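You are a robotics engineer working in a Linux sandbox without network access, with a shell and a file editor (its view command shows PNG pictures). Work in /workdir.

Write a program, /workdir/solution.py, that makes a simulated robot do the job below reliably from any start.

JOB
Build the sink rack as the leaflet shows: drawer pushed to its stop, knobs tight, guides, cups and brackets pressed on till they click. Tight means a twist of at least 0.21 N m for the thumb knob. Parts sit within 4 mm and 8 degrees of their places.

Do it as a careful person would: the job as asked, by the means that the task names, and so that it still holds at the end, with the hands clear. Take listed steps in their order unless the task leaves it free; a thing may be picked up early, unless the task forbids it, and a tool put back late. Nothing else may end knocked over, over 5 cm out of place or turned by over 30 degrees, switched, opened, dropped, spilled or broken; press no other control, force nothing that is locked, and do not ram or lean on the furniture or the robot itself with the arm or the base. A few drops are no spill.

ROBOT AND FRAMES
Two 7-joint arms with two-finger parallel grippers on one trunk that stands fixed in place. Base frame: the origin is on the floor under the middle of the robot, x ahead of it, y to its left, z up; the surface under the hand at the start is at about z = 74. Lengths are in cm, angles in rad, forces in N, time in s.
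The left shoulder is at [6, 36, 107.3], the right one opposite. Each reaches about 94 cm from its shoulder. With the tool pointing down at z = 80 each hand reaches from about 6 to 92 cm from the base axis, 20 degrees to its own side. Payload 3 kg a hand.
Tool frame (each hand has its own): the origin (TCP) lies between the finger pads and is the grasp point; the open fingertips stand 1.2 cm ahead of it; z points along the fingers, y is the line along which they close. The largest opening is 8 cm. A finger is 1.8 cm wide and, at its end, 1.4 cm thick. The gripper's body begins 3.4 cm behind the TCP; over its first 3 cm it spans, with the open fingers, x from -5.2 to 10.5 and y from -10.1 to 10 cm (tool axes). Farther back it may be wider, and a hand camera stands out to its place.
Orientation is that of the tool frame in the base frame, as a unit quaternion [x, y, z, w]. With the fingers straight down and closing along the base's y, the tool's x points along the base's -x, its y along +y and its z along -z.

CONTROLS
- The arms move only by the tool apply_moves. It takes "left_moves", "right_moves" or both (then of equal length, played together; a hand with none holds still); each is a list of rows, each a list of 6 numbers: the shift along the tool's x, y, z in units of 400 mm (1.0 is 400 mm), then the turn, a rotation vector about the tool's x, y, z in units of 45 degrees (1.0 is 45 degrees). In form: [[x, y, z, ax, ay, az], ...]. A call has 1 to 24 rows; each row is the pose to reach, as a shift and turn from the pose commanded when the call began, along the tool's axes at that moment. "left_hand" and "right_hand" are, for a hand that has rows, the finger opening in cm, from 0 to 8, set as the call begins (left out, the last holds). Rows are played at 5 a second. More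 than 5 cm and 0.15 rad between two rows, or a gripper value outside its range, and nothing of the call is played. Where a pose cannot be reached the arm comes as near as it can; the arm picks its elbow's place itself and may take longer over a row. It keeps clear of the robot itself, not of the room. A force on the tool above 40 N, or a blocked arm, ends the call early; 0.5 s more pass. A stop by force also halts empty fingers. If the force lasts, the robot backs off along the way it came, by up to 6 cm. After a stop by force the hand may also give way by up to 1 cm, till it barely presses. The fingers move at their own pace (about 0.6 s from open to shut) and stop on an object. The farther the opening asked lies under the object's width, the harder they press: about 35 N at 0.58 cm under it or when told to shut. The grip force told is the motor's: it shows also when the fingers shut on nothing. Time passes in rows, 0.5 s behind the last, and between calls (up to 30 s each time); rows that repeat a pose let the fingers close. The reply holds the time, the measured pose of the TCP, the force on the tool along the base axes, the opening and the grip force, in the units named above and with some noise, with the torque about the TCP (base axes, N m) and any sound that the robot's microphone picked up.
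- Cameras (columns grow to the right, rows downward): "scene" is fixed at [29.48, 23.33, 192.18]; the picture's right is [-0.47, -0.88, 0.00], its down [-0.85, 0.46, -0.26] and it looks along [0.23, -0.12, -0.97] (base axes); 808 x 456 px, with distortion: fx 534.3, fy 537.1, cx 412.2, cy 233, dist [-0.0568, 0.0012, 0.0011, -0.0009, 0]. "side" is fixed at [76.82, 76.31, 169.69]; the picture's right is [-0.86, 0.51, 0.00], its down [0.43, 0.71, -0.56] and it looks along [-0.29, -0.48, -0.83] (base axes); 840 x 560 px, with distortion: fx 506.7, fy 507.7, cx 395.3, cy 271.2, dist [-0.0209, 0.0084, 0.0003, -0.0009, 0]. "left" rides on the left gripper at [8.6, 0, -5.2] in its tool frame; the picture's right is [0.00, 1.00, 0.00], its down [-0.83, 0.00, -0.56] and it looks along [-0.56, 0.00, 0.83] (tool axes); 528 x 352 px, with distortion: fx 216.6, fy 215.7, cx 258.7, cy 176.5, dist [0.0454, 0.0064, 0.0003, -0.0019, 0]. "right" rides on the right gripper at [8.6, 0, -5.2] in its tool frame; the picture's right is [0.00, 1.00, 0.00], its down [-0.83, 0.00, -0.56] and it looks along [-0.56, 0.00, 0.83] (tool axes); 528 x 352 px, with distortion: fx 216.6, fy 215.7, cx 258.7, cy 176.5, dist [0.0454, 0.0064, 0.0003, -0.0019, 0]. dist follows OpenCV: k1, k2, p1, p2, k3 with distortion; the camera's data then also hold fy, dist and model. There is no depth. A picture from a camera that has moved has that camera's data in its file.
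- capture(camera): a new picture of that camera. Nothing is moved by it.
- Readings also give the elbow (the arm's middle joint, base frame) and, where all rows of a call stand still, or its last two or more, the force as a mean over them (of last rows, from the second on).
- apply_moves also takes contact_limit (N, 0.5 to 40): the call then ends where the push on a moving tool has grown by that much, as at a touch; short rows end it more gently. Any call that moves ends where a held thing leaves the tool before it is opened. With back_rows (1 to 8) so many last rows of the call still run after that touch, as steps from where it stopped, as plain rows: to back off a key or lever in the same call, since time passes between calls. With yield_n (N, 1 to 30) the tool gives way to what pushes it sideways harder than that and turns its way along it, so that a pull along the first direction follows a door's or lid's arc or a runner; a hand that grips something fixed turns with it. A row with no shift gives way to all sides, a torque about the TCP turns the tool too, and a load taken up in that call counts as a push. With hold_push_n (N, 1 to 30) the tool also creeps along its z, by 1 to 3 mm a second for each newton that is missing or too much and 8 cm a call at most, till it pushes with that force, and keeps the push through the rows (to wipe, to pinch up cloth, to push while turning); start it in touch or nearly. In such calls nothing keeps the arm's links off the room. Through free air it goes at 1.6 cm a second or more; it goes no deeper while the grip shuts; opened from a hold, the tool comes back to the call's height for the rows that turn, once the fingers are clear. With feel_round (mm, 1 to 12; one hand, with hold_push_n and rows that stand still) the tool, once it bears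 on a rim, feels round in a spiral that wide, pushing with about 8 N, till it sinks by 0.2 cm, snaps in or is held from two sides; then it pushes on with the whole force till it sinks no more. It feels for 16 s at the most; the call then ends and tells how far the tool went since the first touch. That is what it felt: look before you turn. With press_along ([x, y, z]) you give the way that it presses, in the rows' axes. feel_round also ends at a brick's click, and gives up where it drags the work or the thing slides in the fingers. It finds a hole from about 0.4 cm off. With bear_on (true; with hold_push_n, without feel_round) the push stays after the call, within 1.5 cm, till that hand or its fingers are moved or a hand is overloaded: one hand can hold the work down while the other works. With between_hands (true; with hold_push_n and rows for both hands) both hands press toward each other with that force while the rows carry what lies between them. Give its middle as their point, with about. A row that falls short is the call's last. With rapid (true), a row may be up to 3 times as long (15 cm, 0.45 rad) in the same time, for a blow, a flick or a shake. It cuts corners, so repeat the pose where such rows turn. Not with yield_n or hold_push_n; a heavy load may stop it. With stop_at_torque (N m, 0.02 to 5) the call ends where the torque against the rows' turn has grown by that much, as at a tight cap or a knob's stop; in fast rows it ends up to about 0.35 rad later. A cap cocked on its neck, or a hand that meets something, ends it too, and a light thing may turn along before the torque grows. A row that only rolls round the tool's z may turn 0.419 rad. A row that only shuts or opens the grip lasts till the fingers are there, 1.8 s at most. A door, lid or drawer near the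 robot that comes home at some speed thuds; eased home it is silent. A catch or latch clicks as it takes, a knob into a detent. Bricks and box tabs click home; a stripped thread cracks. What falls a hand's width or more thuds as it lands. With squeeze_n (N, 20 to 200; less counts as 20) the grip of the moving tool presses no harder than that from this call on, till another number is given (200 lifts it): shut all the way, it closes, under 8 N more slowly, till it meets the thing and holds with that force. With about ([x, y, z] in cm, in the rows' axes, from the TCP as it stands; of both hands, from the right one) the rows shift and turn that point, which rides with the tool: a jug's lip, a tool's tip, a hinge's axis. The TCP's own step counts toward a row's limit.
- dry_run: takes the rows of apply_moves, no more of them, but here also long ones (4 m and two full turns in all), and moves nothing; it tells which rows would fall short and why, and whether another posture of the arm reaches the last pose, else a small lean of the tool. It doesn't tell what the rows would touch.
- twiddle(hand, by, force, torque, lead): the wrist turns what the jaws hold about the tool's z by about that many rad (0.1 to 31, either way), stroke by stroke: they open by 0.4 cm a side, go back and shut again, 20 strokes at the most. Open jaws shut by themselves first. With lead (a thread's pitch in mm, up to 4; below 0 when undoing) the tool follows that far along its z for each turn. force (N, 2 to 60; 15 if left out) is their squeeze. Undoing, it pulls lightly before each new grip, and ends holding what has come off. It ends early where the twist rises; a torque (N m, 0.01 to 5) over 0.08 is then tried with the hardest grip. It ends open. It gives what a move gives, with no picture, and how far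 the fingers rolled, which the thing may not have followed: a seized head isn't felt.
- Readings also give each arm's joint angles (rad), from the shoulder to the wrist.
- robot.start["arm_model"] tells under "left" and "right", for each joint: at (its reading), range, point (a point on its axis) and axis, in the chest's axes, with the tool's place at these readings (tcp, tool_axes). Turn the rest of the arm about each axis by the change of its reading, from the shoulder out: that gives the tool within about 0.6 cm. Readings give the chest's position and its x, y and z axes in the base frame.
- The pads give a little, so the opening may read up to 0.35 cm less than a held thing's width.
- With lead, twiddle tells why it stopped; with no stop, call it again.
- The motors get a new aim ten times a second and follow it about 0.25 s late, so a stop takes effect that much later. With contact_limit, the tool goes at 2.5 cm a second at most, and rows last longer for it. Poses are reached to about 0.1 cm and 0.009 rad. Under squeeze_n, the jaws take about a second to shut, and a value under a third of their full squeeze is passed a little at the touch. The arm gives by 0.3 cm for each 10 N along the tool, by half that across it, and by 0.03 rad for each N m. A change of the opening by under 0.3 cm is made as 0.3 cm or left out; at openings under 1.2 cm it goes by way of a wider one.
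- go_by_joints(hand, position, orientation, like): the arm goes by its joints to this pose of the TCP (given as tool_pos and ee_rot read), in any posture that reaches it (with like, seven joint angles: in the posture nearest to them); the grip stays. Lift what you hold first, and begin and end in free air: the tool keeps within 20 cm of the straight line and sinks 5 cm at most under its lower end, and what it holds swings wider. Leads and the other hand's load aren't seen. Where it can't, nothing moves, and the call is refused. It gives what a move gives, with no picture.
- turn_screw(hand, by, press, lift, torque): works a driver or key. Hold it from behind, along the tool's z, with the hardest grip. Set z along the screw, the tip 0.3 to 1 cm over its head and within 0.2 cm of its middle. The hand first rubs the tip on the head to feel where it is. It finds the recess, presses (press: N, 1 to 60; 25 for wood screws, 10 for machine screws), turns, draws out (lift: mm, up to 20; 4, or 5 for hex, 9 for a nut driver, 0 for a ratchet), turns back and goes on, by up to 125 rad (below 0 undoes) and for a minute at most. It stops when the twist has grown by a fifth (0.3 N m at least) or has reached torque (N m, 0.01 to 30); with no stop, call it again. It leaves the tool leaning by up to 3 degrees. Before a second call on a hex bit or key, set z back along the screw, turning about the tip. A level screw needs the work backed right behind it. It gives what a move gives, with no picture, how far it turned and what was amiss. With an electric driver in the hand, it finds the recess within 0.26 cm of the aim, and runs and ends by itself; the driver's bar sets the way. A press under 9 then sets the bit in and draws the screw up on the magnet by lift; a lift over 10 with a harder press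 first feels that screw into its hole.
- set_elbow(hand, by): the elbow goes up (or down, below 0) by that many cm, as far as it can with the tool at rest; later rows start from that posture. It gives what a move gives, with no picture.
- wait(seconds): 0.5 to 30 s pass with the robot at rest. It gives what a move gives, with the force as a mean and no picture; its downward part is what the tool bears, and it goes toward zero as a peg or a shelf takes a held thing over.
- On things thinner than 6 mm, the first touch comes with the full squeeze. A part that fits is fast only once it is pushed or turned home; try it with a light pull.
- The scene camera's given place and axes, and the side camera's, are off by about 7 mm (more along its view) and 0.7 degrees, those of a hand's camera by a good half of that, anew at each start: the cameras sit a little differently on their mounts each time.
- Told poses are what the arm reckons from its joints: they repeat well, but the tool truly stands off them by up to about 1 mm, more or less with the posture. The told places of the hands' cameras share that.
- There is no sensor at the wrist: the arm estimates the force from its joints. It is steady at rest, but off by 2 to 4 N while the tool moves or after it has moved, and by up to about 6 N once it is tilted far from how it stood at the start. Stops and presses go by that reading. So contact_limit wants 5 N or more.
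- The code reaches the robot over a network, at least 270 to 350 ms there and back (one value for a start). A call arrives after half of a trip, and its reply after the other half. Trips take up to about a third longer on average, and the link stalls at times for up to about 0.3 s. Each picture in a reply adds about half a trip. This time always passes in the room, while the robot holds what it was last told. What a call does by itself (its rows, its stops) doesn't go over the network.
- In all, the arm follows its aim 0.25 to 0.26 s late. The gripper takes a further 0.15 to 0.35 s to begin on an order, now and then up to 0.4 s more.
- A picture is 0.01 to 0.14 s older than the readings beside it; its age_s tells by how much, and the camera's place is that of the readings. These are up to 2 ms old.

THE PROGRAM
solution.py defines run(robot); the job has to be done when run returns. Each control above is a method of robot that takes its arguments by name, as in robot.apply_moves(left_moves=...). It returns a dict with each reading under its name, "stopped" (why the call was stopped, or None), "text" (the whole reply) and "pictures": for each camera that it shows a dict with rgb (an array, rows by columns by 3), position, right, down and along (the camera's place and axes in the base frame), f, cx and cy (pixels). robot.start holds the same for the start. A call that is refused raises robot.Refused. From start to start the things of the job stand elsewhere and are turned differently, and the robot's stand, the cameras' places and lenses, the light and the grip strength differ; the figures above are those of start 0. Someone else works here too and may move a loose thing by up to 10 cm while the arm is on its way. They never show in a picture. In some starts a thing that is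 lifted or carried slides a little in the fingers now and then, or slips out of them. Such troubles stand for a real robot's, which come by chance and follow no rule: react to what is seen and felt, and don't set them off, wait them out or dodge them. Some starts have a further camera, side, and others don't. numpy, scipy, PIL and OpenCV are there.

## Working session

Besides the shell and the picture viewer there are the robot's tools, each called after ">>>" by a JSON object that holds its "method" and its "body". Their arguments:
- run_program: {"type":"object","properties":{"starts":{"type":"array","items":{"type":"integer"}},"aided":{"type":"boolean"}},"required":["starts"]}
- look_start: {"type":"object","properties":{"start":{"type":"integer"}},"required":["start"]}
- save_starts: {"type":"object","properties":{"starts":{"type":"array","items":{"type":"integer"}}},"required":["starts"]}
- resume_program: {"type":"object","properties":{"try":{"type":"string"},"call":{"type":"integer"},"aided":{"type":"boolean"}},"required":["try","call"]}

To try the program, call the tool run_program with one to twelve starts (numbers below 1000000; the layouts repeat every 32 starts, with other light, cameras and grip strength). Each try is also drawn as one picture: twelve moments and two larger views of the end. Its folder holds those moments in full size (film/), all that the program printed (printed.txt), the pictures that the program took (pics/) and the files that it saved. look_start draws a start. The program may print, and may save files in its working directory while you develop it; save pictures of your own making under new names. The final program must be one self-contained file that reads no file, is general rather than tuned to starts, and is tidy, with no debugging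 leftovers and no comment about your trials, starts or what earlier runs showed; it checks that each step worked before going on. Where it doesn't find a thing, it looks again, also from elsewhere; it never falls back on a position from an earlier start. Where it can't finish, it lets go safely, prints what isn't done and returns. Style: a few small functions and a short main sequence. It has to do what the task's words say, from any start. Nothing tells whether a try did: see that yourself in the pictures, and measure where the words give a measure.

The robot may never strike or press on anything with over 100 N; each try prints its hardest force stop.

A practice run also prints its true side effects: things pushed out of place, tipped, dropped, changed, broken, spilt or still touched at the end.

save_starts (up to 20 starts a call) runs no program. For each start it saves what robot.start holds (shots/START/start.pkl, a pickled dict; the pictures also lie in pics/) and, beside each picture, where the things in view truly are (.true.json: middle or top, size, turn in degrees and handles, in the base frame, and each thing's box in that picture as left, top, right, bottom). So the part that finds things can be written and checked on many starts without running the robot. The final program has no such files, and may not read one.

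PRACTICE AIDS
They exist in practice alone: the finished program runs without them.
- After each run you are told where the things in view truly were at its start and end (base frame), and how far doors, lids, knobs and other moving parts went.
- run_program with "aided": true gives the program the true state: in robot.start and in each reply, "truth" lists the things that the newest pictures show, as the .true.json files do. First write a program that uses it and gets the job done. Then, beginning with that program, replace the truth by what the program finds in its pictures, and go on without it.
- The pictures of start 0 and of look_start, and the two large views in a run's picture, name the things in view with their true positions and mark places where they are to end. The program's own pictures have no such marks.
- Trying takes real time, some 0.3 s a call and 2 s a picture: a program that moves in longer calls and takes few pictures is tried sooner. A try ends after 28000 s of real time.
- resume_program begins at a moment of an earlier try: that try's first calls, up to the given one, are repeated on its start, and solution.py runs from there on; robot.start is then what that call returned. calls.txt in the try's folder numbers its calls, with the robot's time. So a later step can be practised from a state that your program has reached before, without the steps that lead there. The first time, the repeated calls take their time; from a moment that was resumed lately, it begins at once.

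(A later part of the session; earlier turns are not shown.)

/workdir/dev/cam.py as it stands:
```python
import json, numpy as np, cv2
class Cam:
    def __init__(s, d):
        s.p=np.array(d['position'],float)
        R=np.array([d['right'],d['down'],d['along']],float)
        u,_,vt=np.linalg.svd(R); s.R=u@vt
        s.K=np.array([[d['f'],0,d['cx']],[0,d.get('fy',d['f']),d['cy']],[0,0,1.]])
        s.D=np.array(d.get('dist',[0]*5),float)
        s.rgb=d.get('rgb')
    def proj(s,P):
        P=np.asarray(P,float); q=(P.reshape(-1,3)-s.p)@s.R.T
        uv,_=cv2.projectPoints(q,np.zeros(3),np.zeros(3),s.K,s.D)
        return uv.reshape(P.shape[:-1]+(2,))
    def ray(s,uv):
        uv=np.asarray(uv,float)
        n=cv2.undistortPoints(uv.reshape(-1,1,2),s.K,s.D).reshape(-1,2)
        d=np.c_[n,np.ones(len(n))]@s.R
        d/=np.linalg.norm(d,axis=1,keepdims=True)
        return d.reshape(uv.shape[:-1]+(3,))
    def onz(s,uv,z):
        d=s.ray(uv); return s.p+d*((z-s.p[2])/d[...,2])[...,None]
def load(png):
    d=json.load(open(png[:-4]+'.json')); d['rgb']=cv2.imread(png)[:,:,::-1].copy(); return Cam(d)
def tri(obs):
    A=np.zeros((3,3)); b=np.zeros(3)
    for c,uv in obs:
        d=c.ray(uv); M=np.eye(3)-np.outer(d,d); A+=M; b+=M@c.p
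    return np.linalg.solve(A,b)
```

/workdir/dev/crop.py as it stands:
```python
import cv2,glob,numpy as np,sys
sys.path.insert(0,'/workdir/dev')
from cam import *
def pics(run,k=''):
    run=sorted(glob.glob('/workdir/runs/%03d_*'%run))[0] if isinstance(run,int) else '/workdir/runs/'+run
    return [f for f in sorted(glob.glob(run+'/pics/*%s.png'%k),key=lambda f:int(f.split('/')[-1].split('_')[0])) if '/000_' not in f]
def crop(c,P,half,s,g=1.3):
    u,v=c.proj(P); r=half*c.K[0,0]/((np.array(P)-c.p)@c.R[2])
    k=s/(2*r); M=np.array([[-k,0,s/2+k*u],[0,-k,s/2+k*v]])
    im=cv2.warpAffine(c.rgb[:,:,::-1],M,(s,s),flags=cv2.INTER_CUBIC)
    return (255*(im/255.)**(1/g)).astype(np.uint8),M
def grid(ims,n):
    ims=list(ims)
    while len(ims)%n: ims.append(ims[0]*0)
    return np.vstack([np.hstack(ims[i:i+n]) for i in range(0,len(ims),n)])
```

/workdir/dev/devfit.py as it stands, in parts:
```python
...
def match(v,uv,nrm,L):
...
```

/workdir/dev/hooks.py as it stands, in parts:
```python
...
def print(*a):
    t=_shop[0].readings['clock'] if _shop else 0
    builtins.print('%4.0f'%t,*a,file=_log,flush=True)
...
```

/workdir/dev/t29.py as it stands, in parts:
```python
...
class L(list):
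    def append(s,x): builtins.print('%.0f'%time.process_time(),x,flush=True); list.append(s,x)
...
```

View /workdir/runs/031_start110/film.png

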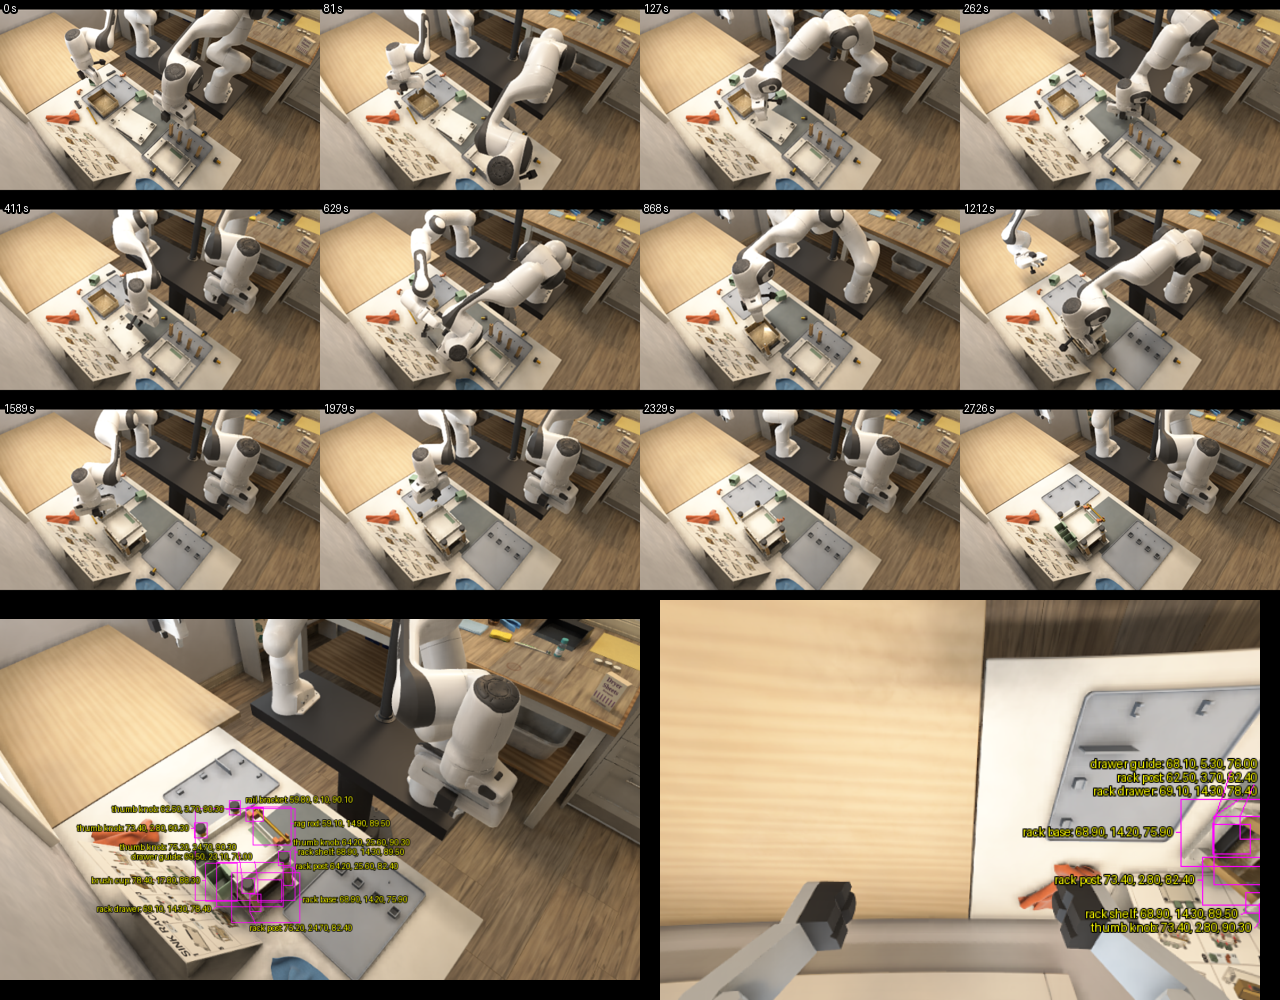

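```bash
cd /workdir/dev && cat > last.py <<'E'
import glob,sys,cv2,numpy as np
from crop import grid
run=int(sys.argv[1]); ims=[]
for d in sorted(glob.glob('/workdir/runs/%03d_start*'%run),key=lambda d:int(d.split('start')[1])):
    fs=sorted(glob.glob(d+'/pics/*.png'),key=lambda f:int(f.split('/')[-1].split('_')[0]))
    im=cv2.imread(fs[-1]); cv2.putText(im,d.split('start')[1],(4,20),0,0.7,(0,0,255),2); ims.append(im)
cv2.imwrite('/workdir/v/last_%d.png'%run,grid(ims,3))
E
python last.py 31; python - <<'E'
import glob,cv2
from crop import grid
fs=sorted(glob.glob('/workdir/runs/031_start110/pics/*.png'),key=lambda f:int(f.split('/')[-1].split('_')[0]))
fs=[f for f in fs if '/000_' not in f][12:28]; ims=[]
for f in fs:
    im=cv2.resize(cv2.imread(f),None,fx=.62,fy=.62); cv2.putText(im,f.split('/')[-1],(4,14),0,0.5,(0,0,255),1); ims.append(im)
cv2.imwrite('/workdir/v/b110.png',grid(ims,4))
E
```

```text
(no output)
```

View /workdir/v/last_31.png

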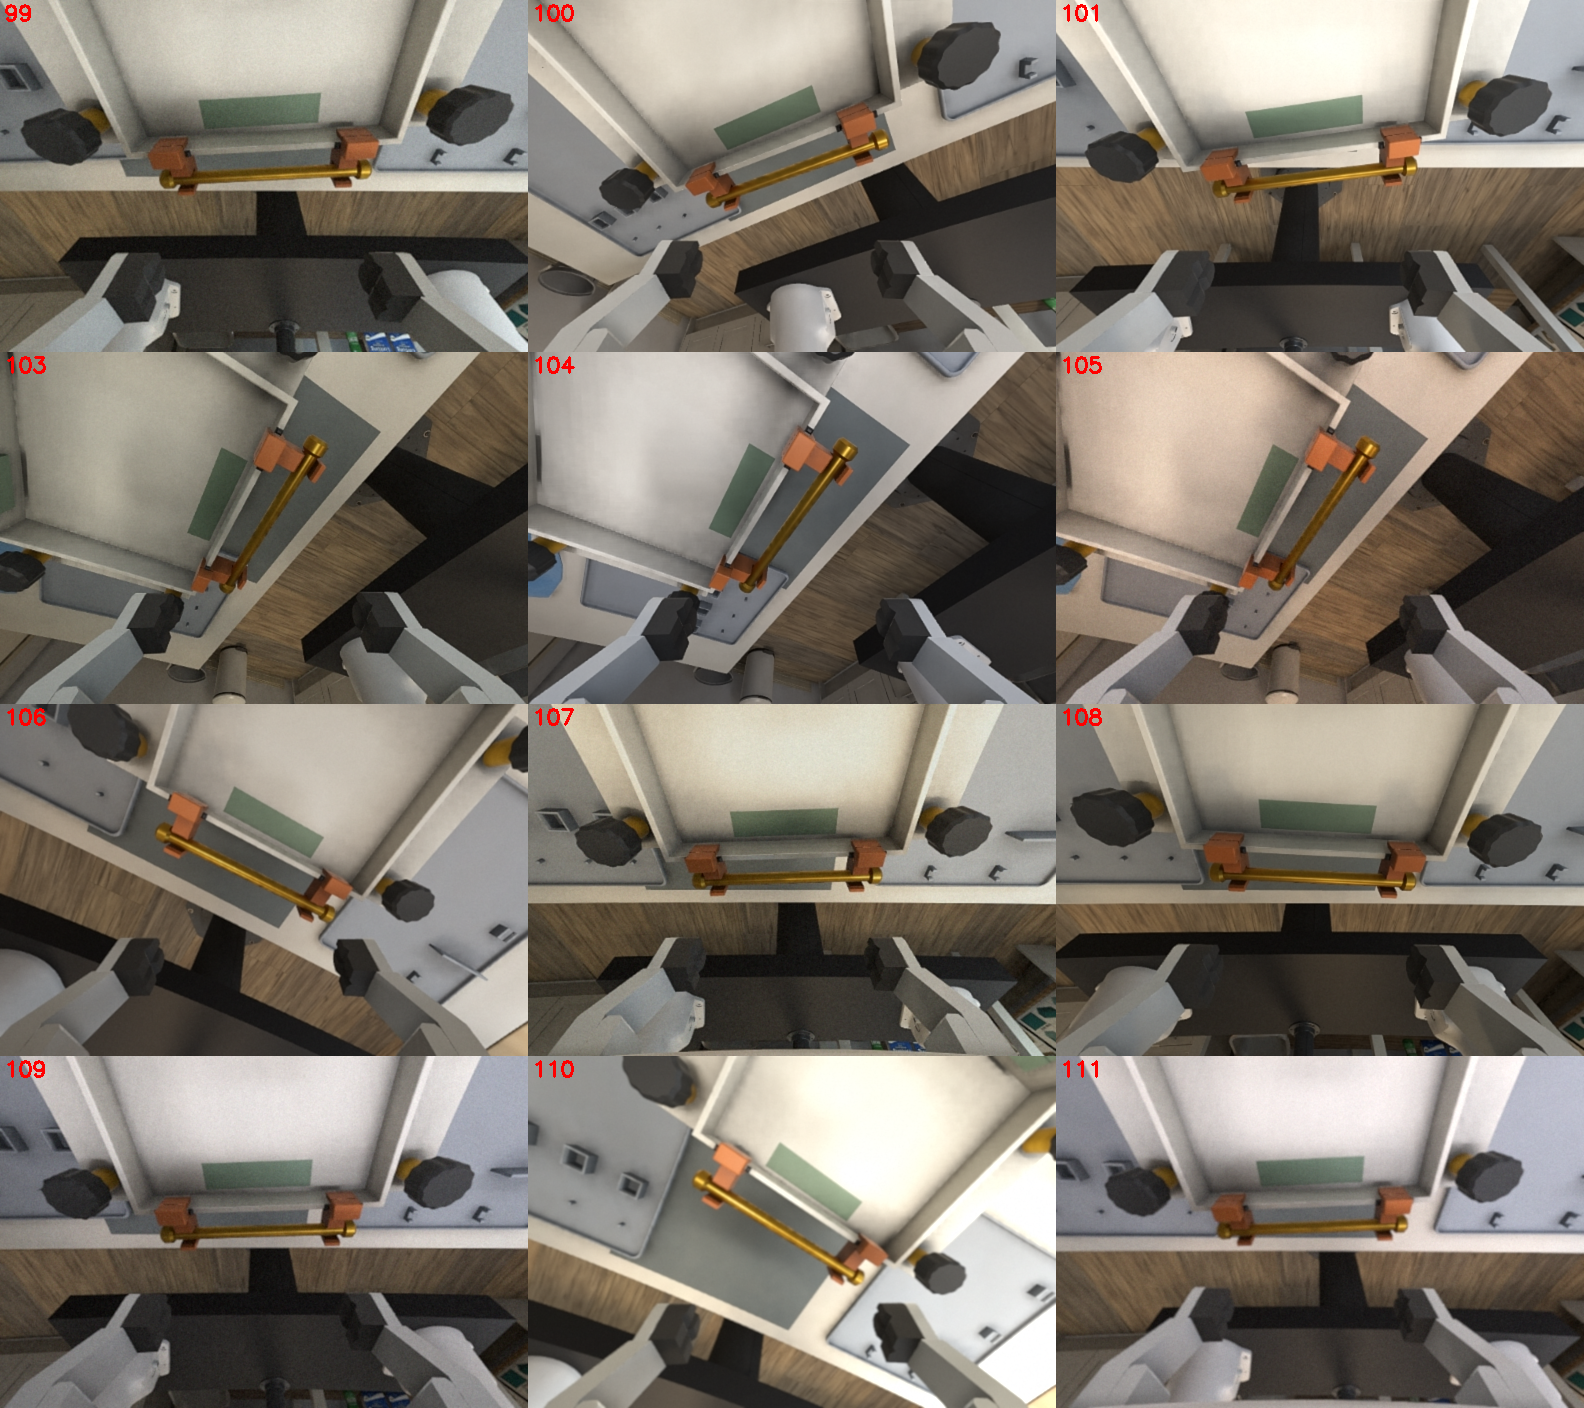

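View /workdir/v/b110.png

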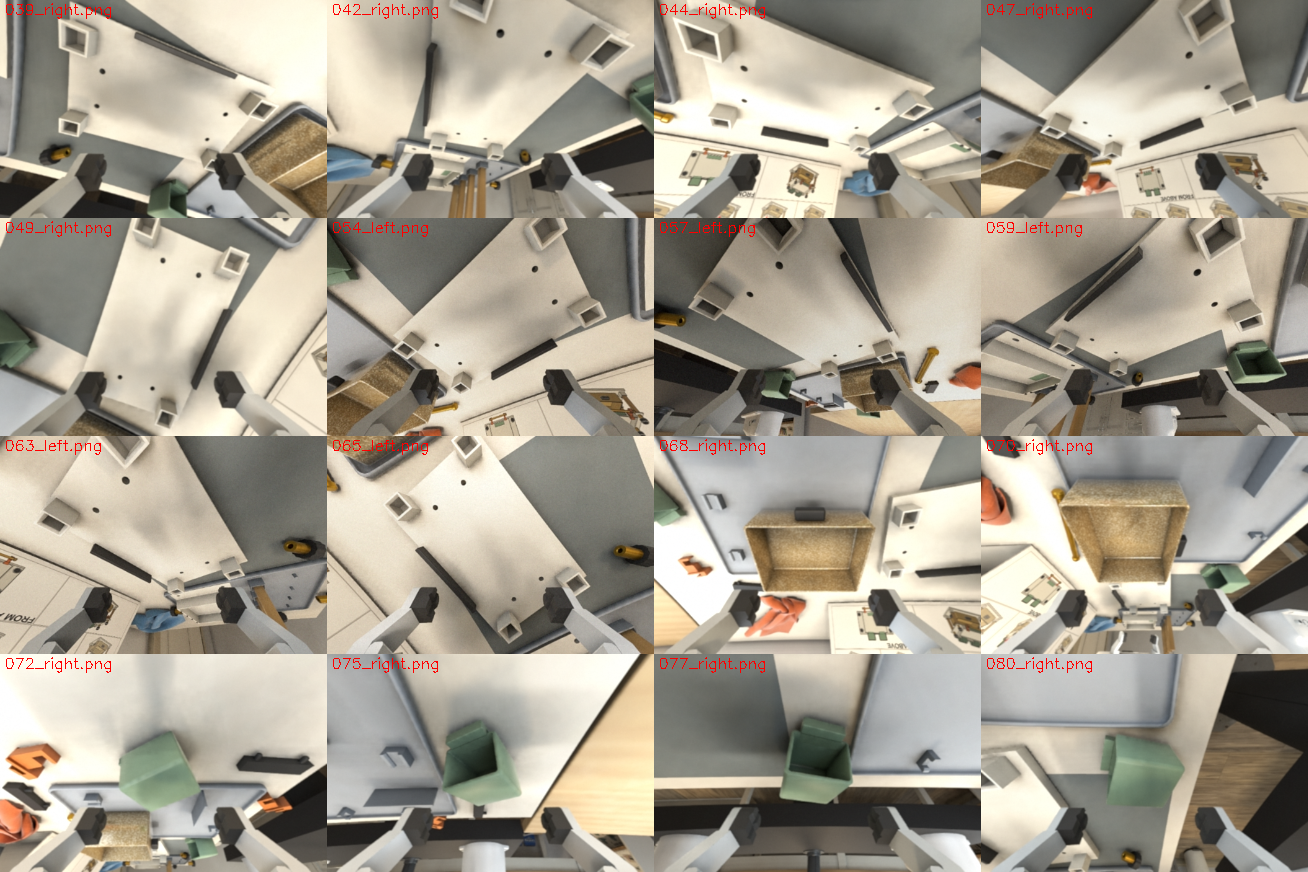

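```bash
cd /workdir/dev && python - <<'E'
import glob,cv2
from crop import grid
calls={int(l.split()[0]):l.split()[1] for l in open('/workdir/runs/031_start110/calls.txt')}
fs=sorted(glob.glob('/workdir/runs/031_start110/pics/*.png'),key=lambda f:int(f.split('/')[-1].split('_')[0]))
fs=[f for f in fs if '/000_' not in f]
caps=[l.split()[:2] for l in open('/workdir/runs/031_start110/calls.txt') if 'capture' in l]
print(len(fs),len(caps)); ims=[]
for f,c in list(zip(fs,caps))[30:66]:
    im=cv2.resize(cv2.imread(f),None,fx=.5,fy=.5); cv2.putText(im,f.split('/')[-1][:-4]+' '+c[1],(4,14),0,0.5,(0,0,255),1); ims.append(im)
cv2.imwrite('/workdir/v/b110.png',grid(ims,6))
E
```

```text
243 243
```

View /workdir/v/b110.png

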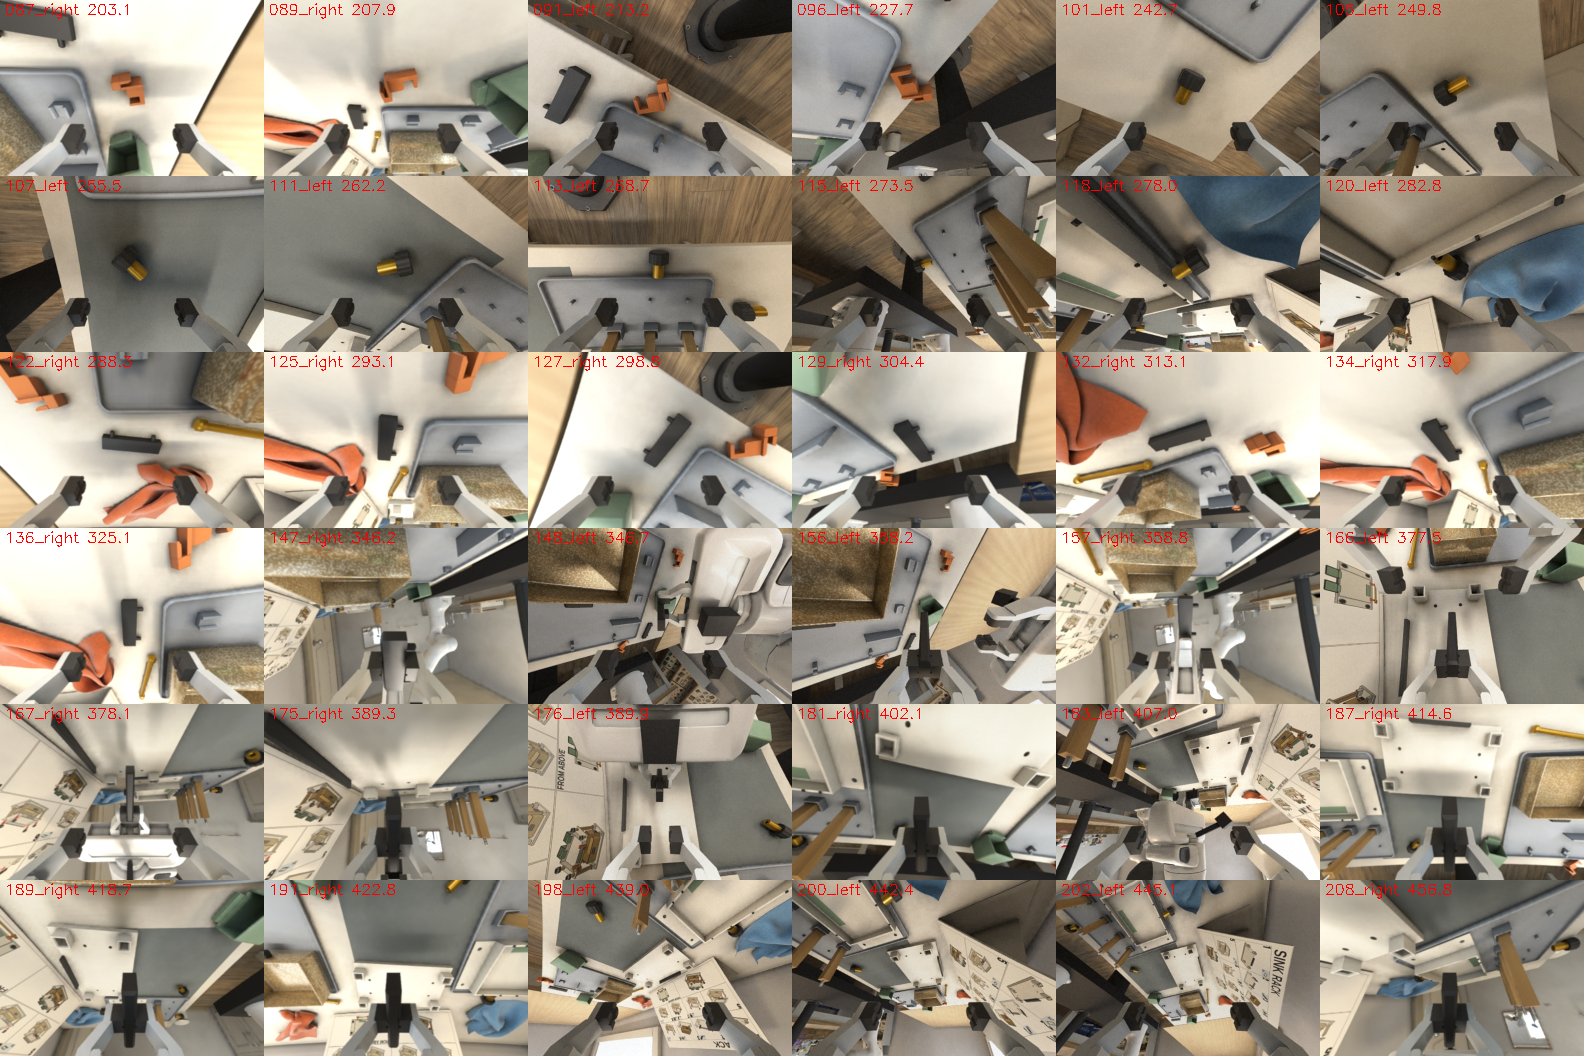

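```bash
cd /workdir/dev && cat drops.py; cat > drops2.py <<'E'
import glob,re,numpy as np
for d in sorted(glob.glob('/workdir/runs/02[3-8]_start*')+glob.glob('/workdir/runs/030_start*')):
    try: log=open(d+'/log.txt').read().split('\n'); tr=open(d+'/trace.txt').read().split('\n')[:-1]
    except Exception: continue
    for i,l in enumerate(log):
        m=re.match(r'\s*(\d+) the (\w+) has left the (\w+) hand',l)
        if not m: continue
        t,kind,side=int(m[1]),m[2],m[3]
        c=[x for x in log[:i] if 'clasp '+side in x]; tc=int(c[-1].split()[0])
        row=[x for x in tr if x.split()[3]==side and float(x.split()[1])<=t+0.6][-1]; p=np.array(eval(re.findall(r'\[([^\]]*)\]',row)[0]))
        land=[x for x in log[i:] if 'pick '+kind in x or 'drag '+kind in x]
        g=[x for x in log[i:i+25] if 'gather '+kind in x]
        q=g and re.findall(r'\[([^\]]*)\]',g[0]); q=q and np.array(q[0].split(),float)
        print(d.split('/')[-1],kind,t,'after',t-tc,'at',p.round().tolist(),'->',q.round().tolist() if len(q) else None,round(float(np.linalg.norm((p-q)[:2]))) if len(q) else '')
E
python drops2.py
```

```text
import glob,re,numpy as np
for d in sorted(glob.glob('/workdir/runs/02[3-9]_start*')+glob.glob('/workdir/runs/03*_start*')):
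    try: T=[l for l in open(d+'/trace.txt')]
    except: continue
    L=open(d+'/log.txt').read().split('\n')
    for i,l in enumerate(L):
        m=re.match(r'\s*(\d+) the (\w+) has left the (\w+)',l)
        if not m: continue
        t,kind,side=float(m.group(1)),m.group(2),m.group(3)
        c=[x for x in T if x.split()[3]==side and float(x.split()[1])<t+0.6][-1]; pos=np.array(eval(re.findall(r'\[([^\]]*)\]',c)[0]))
        land=None
        for x in L[i+1:i+40]:
            g=re.match(r'\s*\d+ (?:pick|drag) %s \[([^\]]*)\]'%kind,x) or re.match(r'\s*\d+ inspect %s \[([^\]]*)\] \d (?:1\.|0\.[789])'%kind,x)
            if g: land=np.array(g.group(1).split(),float); break
        print(d[-12:].strip('/s'),int(t),kind,pos.round(),land,land is not None and np.linalg.norm((land-pos)[:2]).round())
024_start46 knob 981 after 12 at [72.0, 25.0, 92.0] -> [68.0, 25.0, 76.0] 3
024_start50 drawer 719 after 5 at [59.0, -32.0, 85.0] -> [58.0, -25.0, 77.0] 7
024_start64 guide 556 after 20 at [57.0, 25.0, 79.0] -> None 
024_start66 post 769 after 2 at [60.0, 28.0, 89.0] -> [71.0, 23.0, 75.0] 12
024_start70 cup 2611 after 15 at [43.0, -13.0, 90.0] -> None 
025_start102 guide 563 after 16 at [58.0, -1.0, 82.0] -> [58.0, -1.0, 77.0] 0
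025_start48 cup 2723 after 167 at [74.0, -18.0, 84.0] -> [74.0, -16.0, 78.0] 3
025_start53 knob 317 after 12 at [72.0, -1.0, 84.0] -> [75.0, 2.0, 77.0] 4
025_start53 post 1176 after 6 at [65.0, 40.0, 92.0] -> [65.0, 40.0, 81.0] 0
025_start54 knob 1894 after 15 at [64.0, -21.0, 93.0] -> [65.0, -24.0, 76.0] 3
025_start54 knob 2224 after 264 at [56.0, 15.0, 90.0] -> [71.0, -20.0, 75.0] 38
025_start57 guide 729 after 21 at [64.0, 22.0, 87.0] -> None 
027_start67 post 881 after 9 at [60.0, 25.0, 100.0] -> [52.0, 22.0, 75.0] 8
027_start67 bracket 2531 after 20 at [62.0, -20.0, 103.0] -> [67.0, -27.0, 76.0] 8
027_start69 guide 464 after 19 at [68.0, 2.0, 91.0] -> [73.0, -1.0, 76.0] 5
027_start72 post 698 after 2 at [60.0, 33.0, 89.0] -> [60.0, 25.0, 75.0] 9
027_start72 knob 1219 after 12 at [67.0, -7.0, 98.0] -> [59.0, -2.0, 76.0] 10
027_start72 knob 1364 after 14 at [68.0, -11.0, 102.0] -> [68.0, -3.0, 76.0] 8
027_start72 knob 1455 after 12 at [54.0, 10.0, 88.0] -> [54.0, 5.0, 75.0] 5
027_start72 bracket 3160 after 12 at [63.0, -18.0, 95.0] -> [64.0, -25.0, 75.0] 6
027_start72 cup 3539 after 16 at [64.0, 62.0, 88.0] -> [60.0, 64.0, 77.0] 5
027_start85 knob 324 after 16 at [63.0, -16.0, 79.0] -> [64.0, -17.0, 76.0] 1
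027_start85 guide 462 after 5 at [84.0, -39.0, 81.0] -> [86.0, -37.0, 74.0] 3
027_start85 knob 2143 after 16 at [58.0, 19.0, 96.0] -> [64.0, -23.0, 76.0] 43
028_start27 knob 767 after 16 at [61.0, -6.0, 88.0] -> [58.0, -3.0, 76.0] 4
028_start27 bracket 2267 after 19 at [62.0, -17.0, 103.0] -> [38.0, -12.0, 75.0] 25
028_start29 post 850 after 6 at [53.0, 53.0, 92.0] -> [53.0, 53.0, 81.0] 0
028_start29 knob 1422 after 12 at [72.0, -1.0, 94.0] -> [75.0, -1.0, 75.0] 3
028_start32 knob 1037 after 14 at [63.0, 66.0, 84.0] -> [63.0, 68.0, 76.0] 1
028_start32 cup 2901 after 15 at [50.0, -11.0, 87.0] -> [46.0, -11.0, 78.0] 4
028_start32 cup 3063 after 15 at [70.0, 63.0, 87.0] -> [58.0, 66.0, 77.0] 13
028_start73 guide 495 after 19 at [68.0, -4.0, 89.0] -> [67.0, -7.0, 76.0] 3
028_start73 post 1213 after 7 at [60.0, 28.0, 95.0] -> [60.0, 28.0, 81.0] 0
028_start73 knob 2094 after 17 at [67.0, 31.0, 95.0] -> [70.0, 26.0, 76.0] 6
028_start74 knob 1718 after 25 at [55.0, 15.0, 97.0] -> [54.0, 13.0, 90.0] 2
028_start74 knob 2165 after 21 at [54.0, 0.0, 97.0] -> [55.0, -3.0, 75.0] 3
028_start74 bracket 2854 after 15 at [58.0, -16.0, 89.0] -> [58.0, -14.0, 75.0] 2
028_start81 guide 580 after 4 at [85.0, -24.0, 78.0] -> [84.0, -22.0, 74.0] 1
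028_start82 guide 504 after 10 at [66.0, 4.0, 86.0] -> [68.0, 3.0, 74.0] 2
030_start112 shelf 1209 after 5 at [71.0, 43.0, 82.0] -> [77.0, 44.0, 76.0] 6
030_start87 bracket 2273 after 12 at [79.0, -39.0, 87.0] -> [91.0, -28.0, 75.0] 17
030_start87 cup 3413 after 13 at [68.0, -19.0, 102.0] -> [88.0, -35.0, 76.0] 26
030_start87 rod 3735 after 15 at [60.0, 22.0, 98.0] -> [64.0, 17.0, 89.0] 6
030_start89 guide 658 after 18 at [65.0, 12.0, 93.0] -> [56.0, -26.0, 75.0] 39
030_start89 post 1884 after 1 at [55.0, 58.0, 89.0] -> [56.0, 53.0, 81.0] 4
030_start94 knob 1153 after 18 at [59.0, -8.0, 95.0] -> [59.0, -2.0, 90.0] 6
030_start94 rod 2850 after 9 at [53.0, -22.0, 97.0] -> [56.0, -24.0, 75.0] 4
030_start95 guide 447 after 15 at [74.0, -32.0, 85.0] -> [86.0, 28.0, 75.0] 61
030_start95 rod 2908 after 8 at [51.0, -16.0, 94.0] -> [54.0, -12.0, 75.0] 5
030_start98 guide 486 after 19 at [69.0, 3.0, 88.0] -> [70.0, 9.0, 76.0] 6
```

```bash
cd /workdir; cmp solution.py /tmp/solution_031.py && echo same; wc -l solution.py; python -m py_compile solution.py && echo compiles; grep -n -i -E "debug|truth|open\(|\.pkl|np\.load|imwrite|start [0-9]+|run [0-9]+|trial" solution.py | head -20; ls
```

```text
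same
2535 solution.py
compiles
1067:            trial = nudged(pose, carry(pose, self.shape.middle), step)
1068:            score = self.score(trial)
1069:            best, pose, step = (score, trial, step) if score > best else (best, pose, None)
1557:            trial, arm.camera_fix, agreement = Thing(BASE, base.pose), SAME, 0
1559:                trial.pose[2, 3] = TABLE
1560:                agreement = fit(trial, views, others, BASE.slack(base.pose) * (reach, reach, 0.2, 0.5, 0.5, reach), camera_spread=CAMERA_SLACK)
1562:                base.pose = trial.pose
1705:    for trial, extra in ((grip, 0), (replace(grip, play=min(grip.play, 0.4)), 1.2)):
1706:        back = max(0, 0.1 - relief.headroom(carry(tool, hand_skin(trial.width, trial.opening)), relief.top)) / -tool[2, 2]
1707:        room = back <= grip.give and outside(trial.boxes(), carry(inv(backed(tool, back + 0.25)), points))
1710:            best = replace(trial, pose=backed(grip.pose, back), cost=cost, give=grip.give - back)
__pycache__
dev
pics
runs
shots
solution.py
src
start0
v
```

```bash
cd /workdir; ls -d */ | head -50; ls tries 2>/dev/null | tail -15
```

```text
__pycache__/
dev/
pics/
runs/
shots/
src/
start0/
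v/
```

```bash
cd /workdir; ls runs | tail -30; for d in runs/031*; do echo "=== $d"; ls $d | head -20; done | head -60
```

```text
028_start77
028_start81
028_start82
028_start83
028_start84
029_start0
030_start112
030_start86
030_start87
030_start88
030_start89
030_start90
030_start91
030_start93
030_start94
030_start95
030_start97
030_start98
031_start100
031_start101
031_start103
031_start104
031_start105
031_start106
031_start107
031_start108
031_start109
031_start110
031_start111
031_start99
=== runs/031_start100
calls.txt
film
film.png
pics
printed.txt
solution.py
=== runs/031_start101
calls.txt
film
film.png
pics
printed.txt
solution.py
=== runs/031_start103
calls.txt
film
film.png
pics
printed.txt
solution.py
=== runs/031_start104
calls.txt
film
film.png
pics
printed.txt
solution.py
=== runs/031_start105
calls.txt
film
film.png
pics
printed.txt
solution.py
=== runs/031_start106
calls.txt
film
film.png
pics
printed.txt
solution.py
=== runs/031_start107
calls.txt
film
film.png
pics
printed.txt
solution.py
=== runs/031_start108
calls.txt
film
film.png
pics
printed.txt
solution.py
=== runs/031_start109
calls.txt
film
film.png
```

```bash
cd /workdir; for f in $(find runs -path '*031*' -name printed.txt | sort); do echo "=== $f"; cut -c1-170 $f | head -40; done
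```

```text
=== runs/031_start100/printed.txt
the other arm is in the way
the right hand did not get hold of the rod
The rack is built.
=== runs/031_start101/printed.txt
the other arm is in the way
the right hand did not get hold of the knob
the other arm is in the way
the other arm is in the way
the other arm is in the way
the right hand did not get hold of the knob
the knob is not where it was
The rack is built.
=== runs/031_start103/printed.txt
the other arm is in the way
The rack is built.
=== runs/031_start104/printed.txt
the other arm is in the way
The rack is built.
=== runs/031_start105/printed.txt
there is no way to take the cup
the other arm is in the way
the other arm is in the way
the other arm is in the way
the knob has left the left hand
The rack is built.
=== runs/031_start106/printed.txt
the other arm is in the way
The rack is built.
=== runs/031_start107/printed.txt
the knob has left the right hand
the post has left the left hand
the other arm is in the way
the bracket has left the right hand
The rack is built.
=== runs/031_start108/printed.txt
the shelf has left the right hand
the other arm is in the way
the other arm is in the way
The rack is built.
=== runs/031_start109/printed.txt
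the other arm is in the way
the knob has left the left hand
the bracket has left the right hand
the other arm is in the way
The rack is built.
=== runs/031_start110/printed.txt
the right arm finds no way
the other arm is in the way
the other arm is in the way
the other arm is in the way
the other arm is in the way
The rack is built.
=== runs/031_start111/printed.txt
the left hand did not get hold of the guide
the left hand did not get hold of the guide
the other arm is in the way
the other arm is in the way
the other arm is in the way
the rod does not sit right
The rack is built.
=== runs/031_start99/printed.txt
the right camera cannot be calibrated
the other arm is in the way
the left hand did not get hold of the knob
the knob has left the left hand
the knob has left the left hand
the rod has left the left hand
The rack is built.
```

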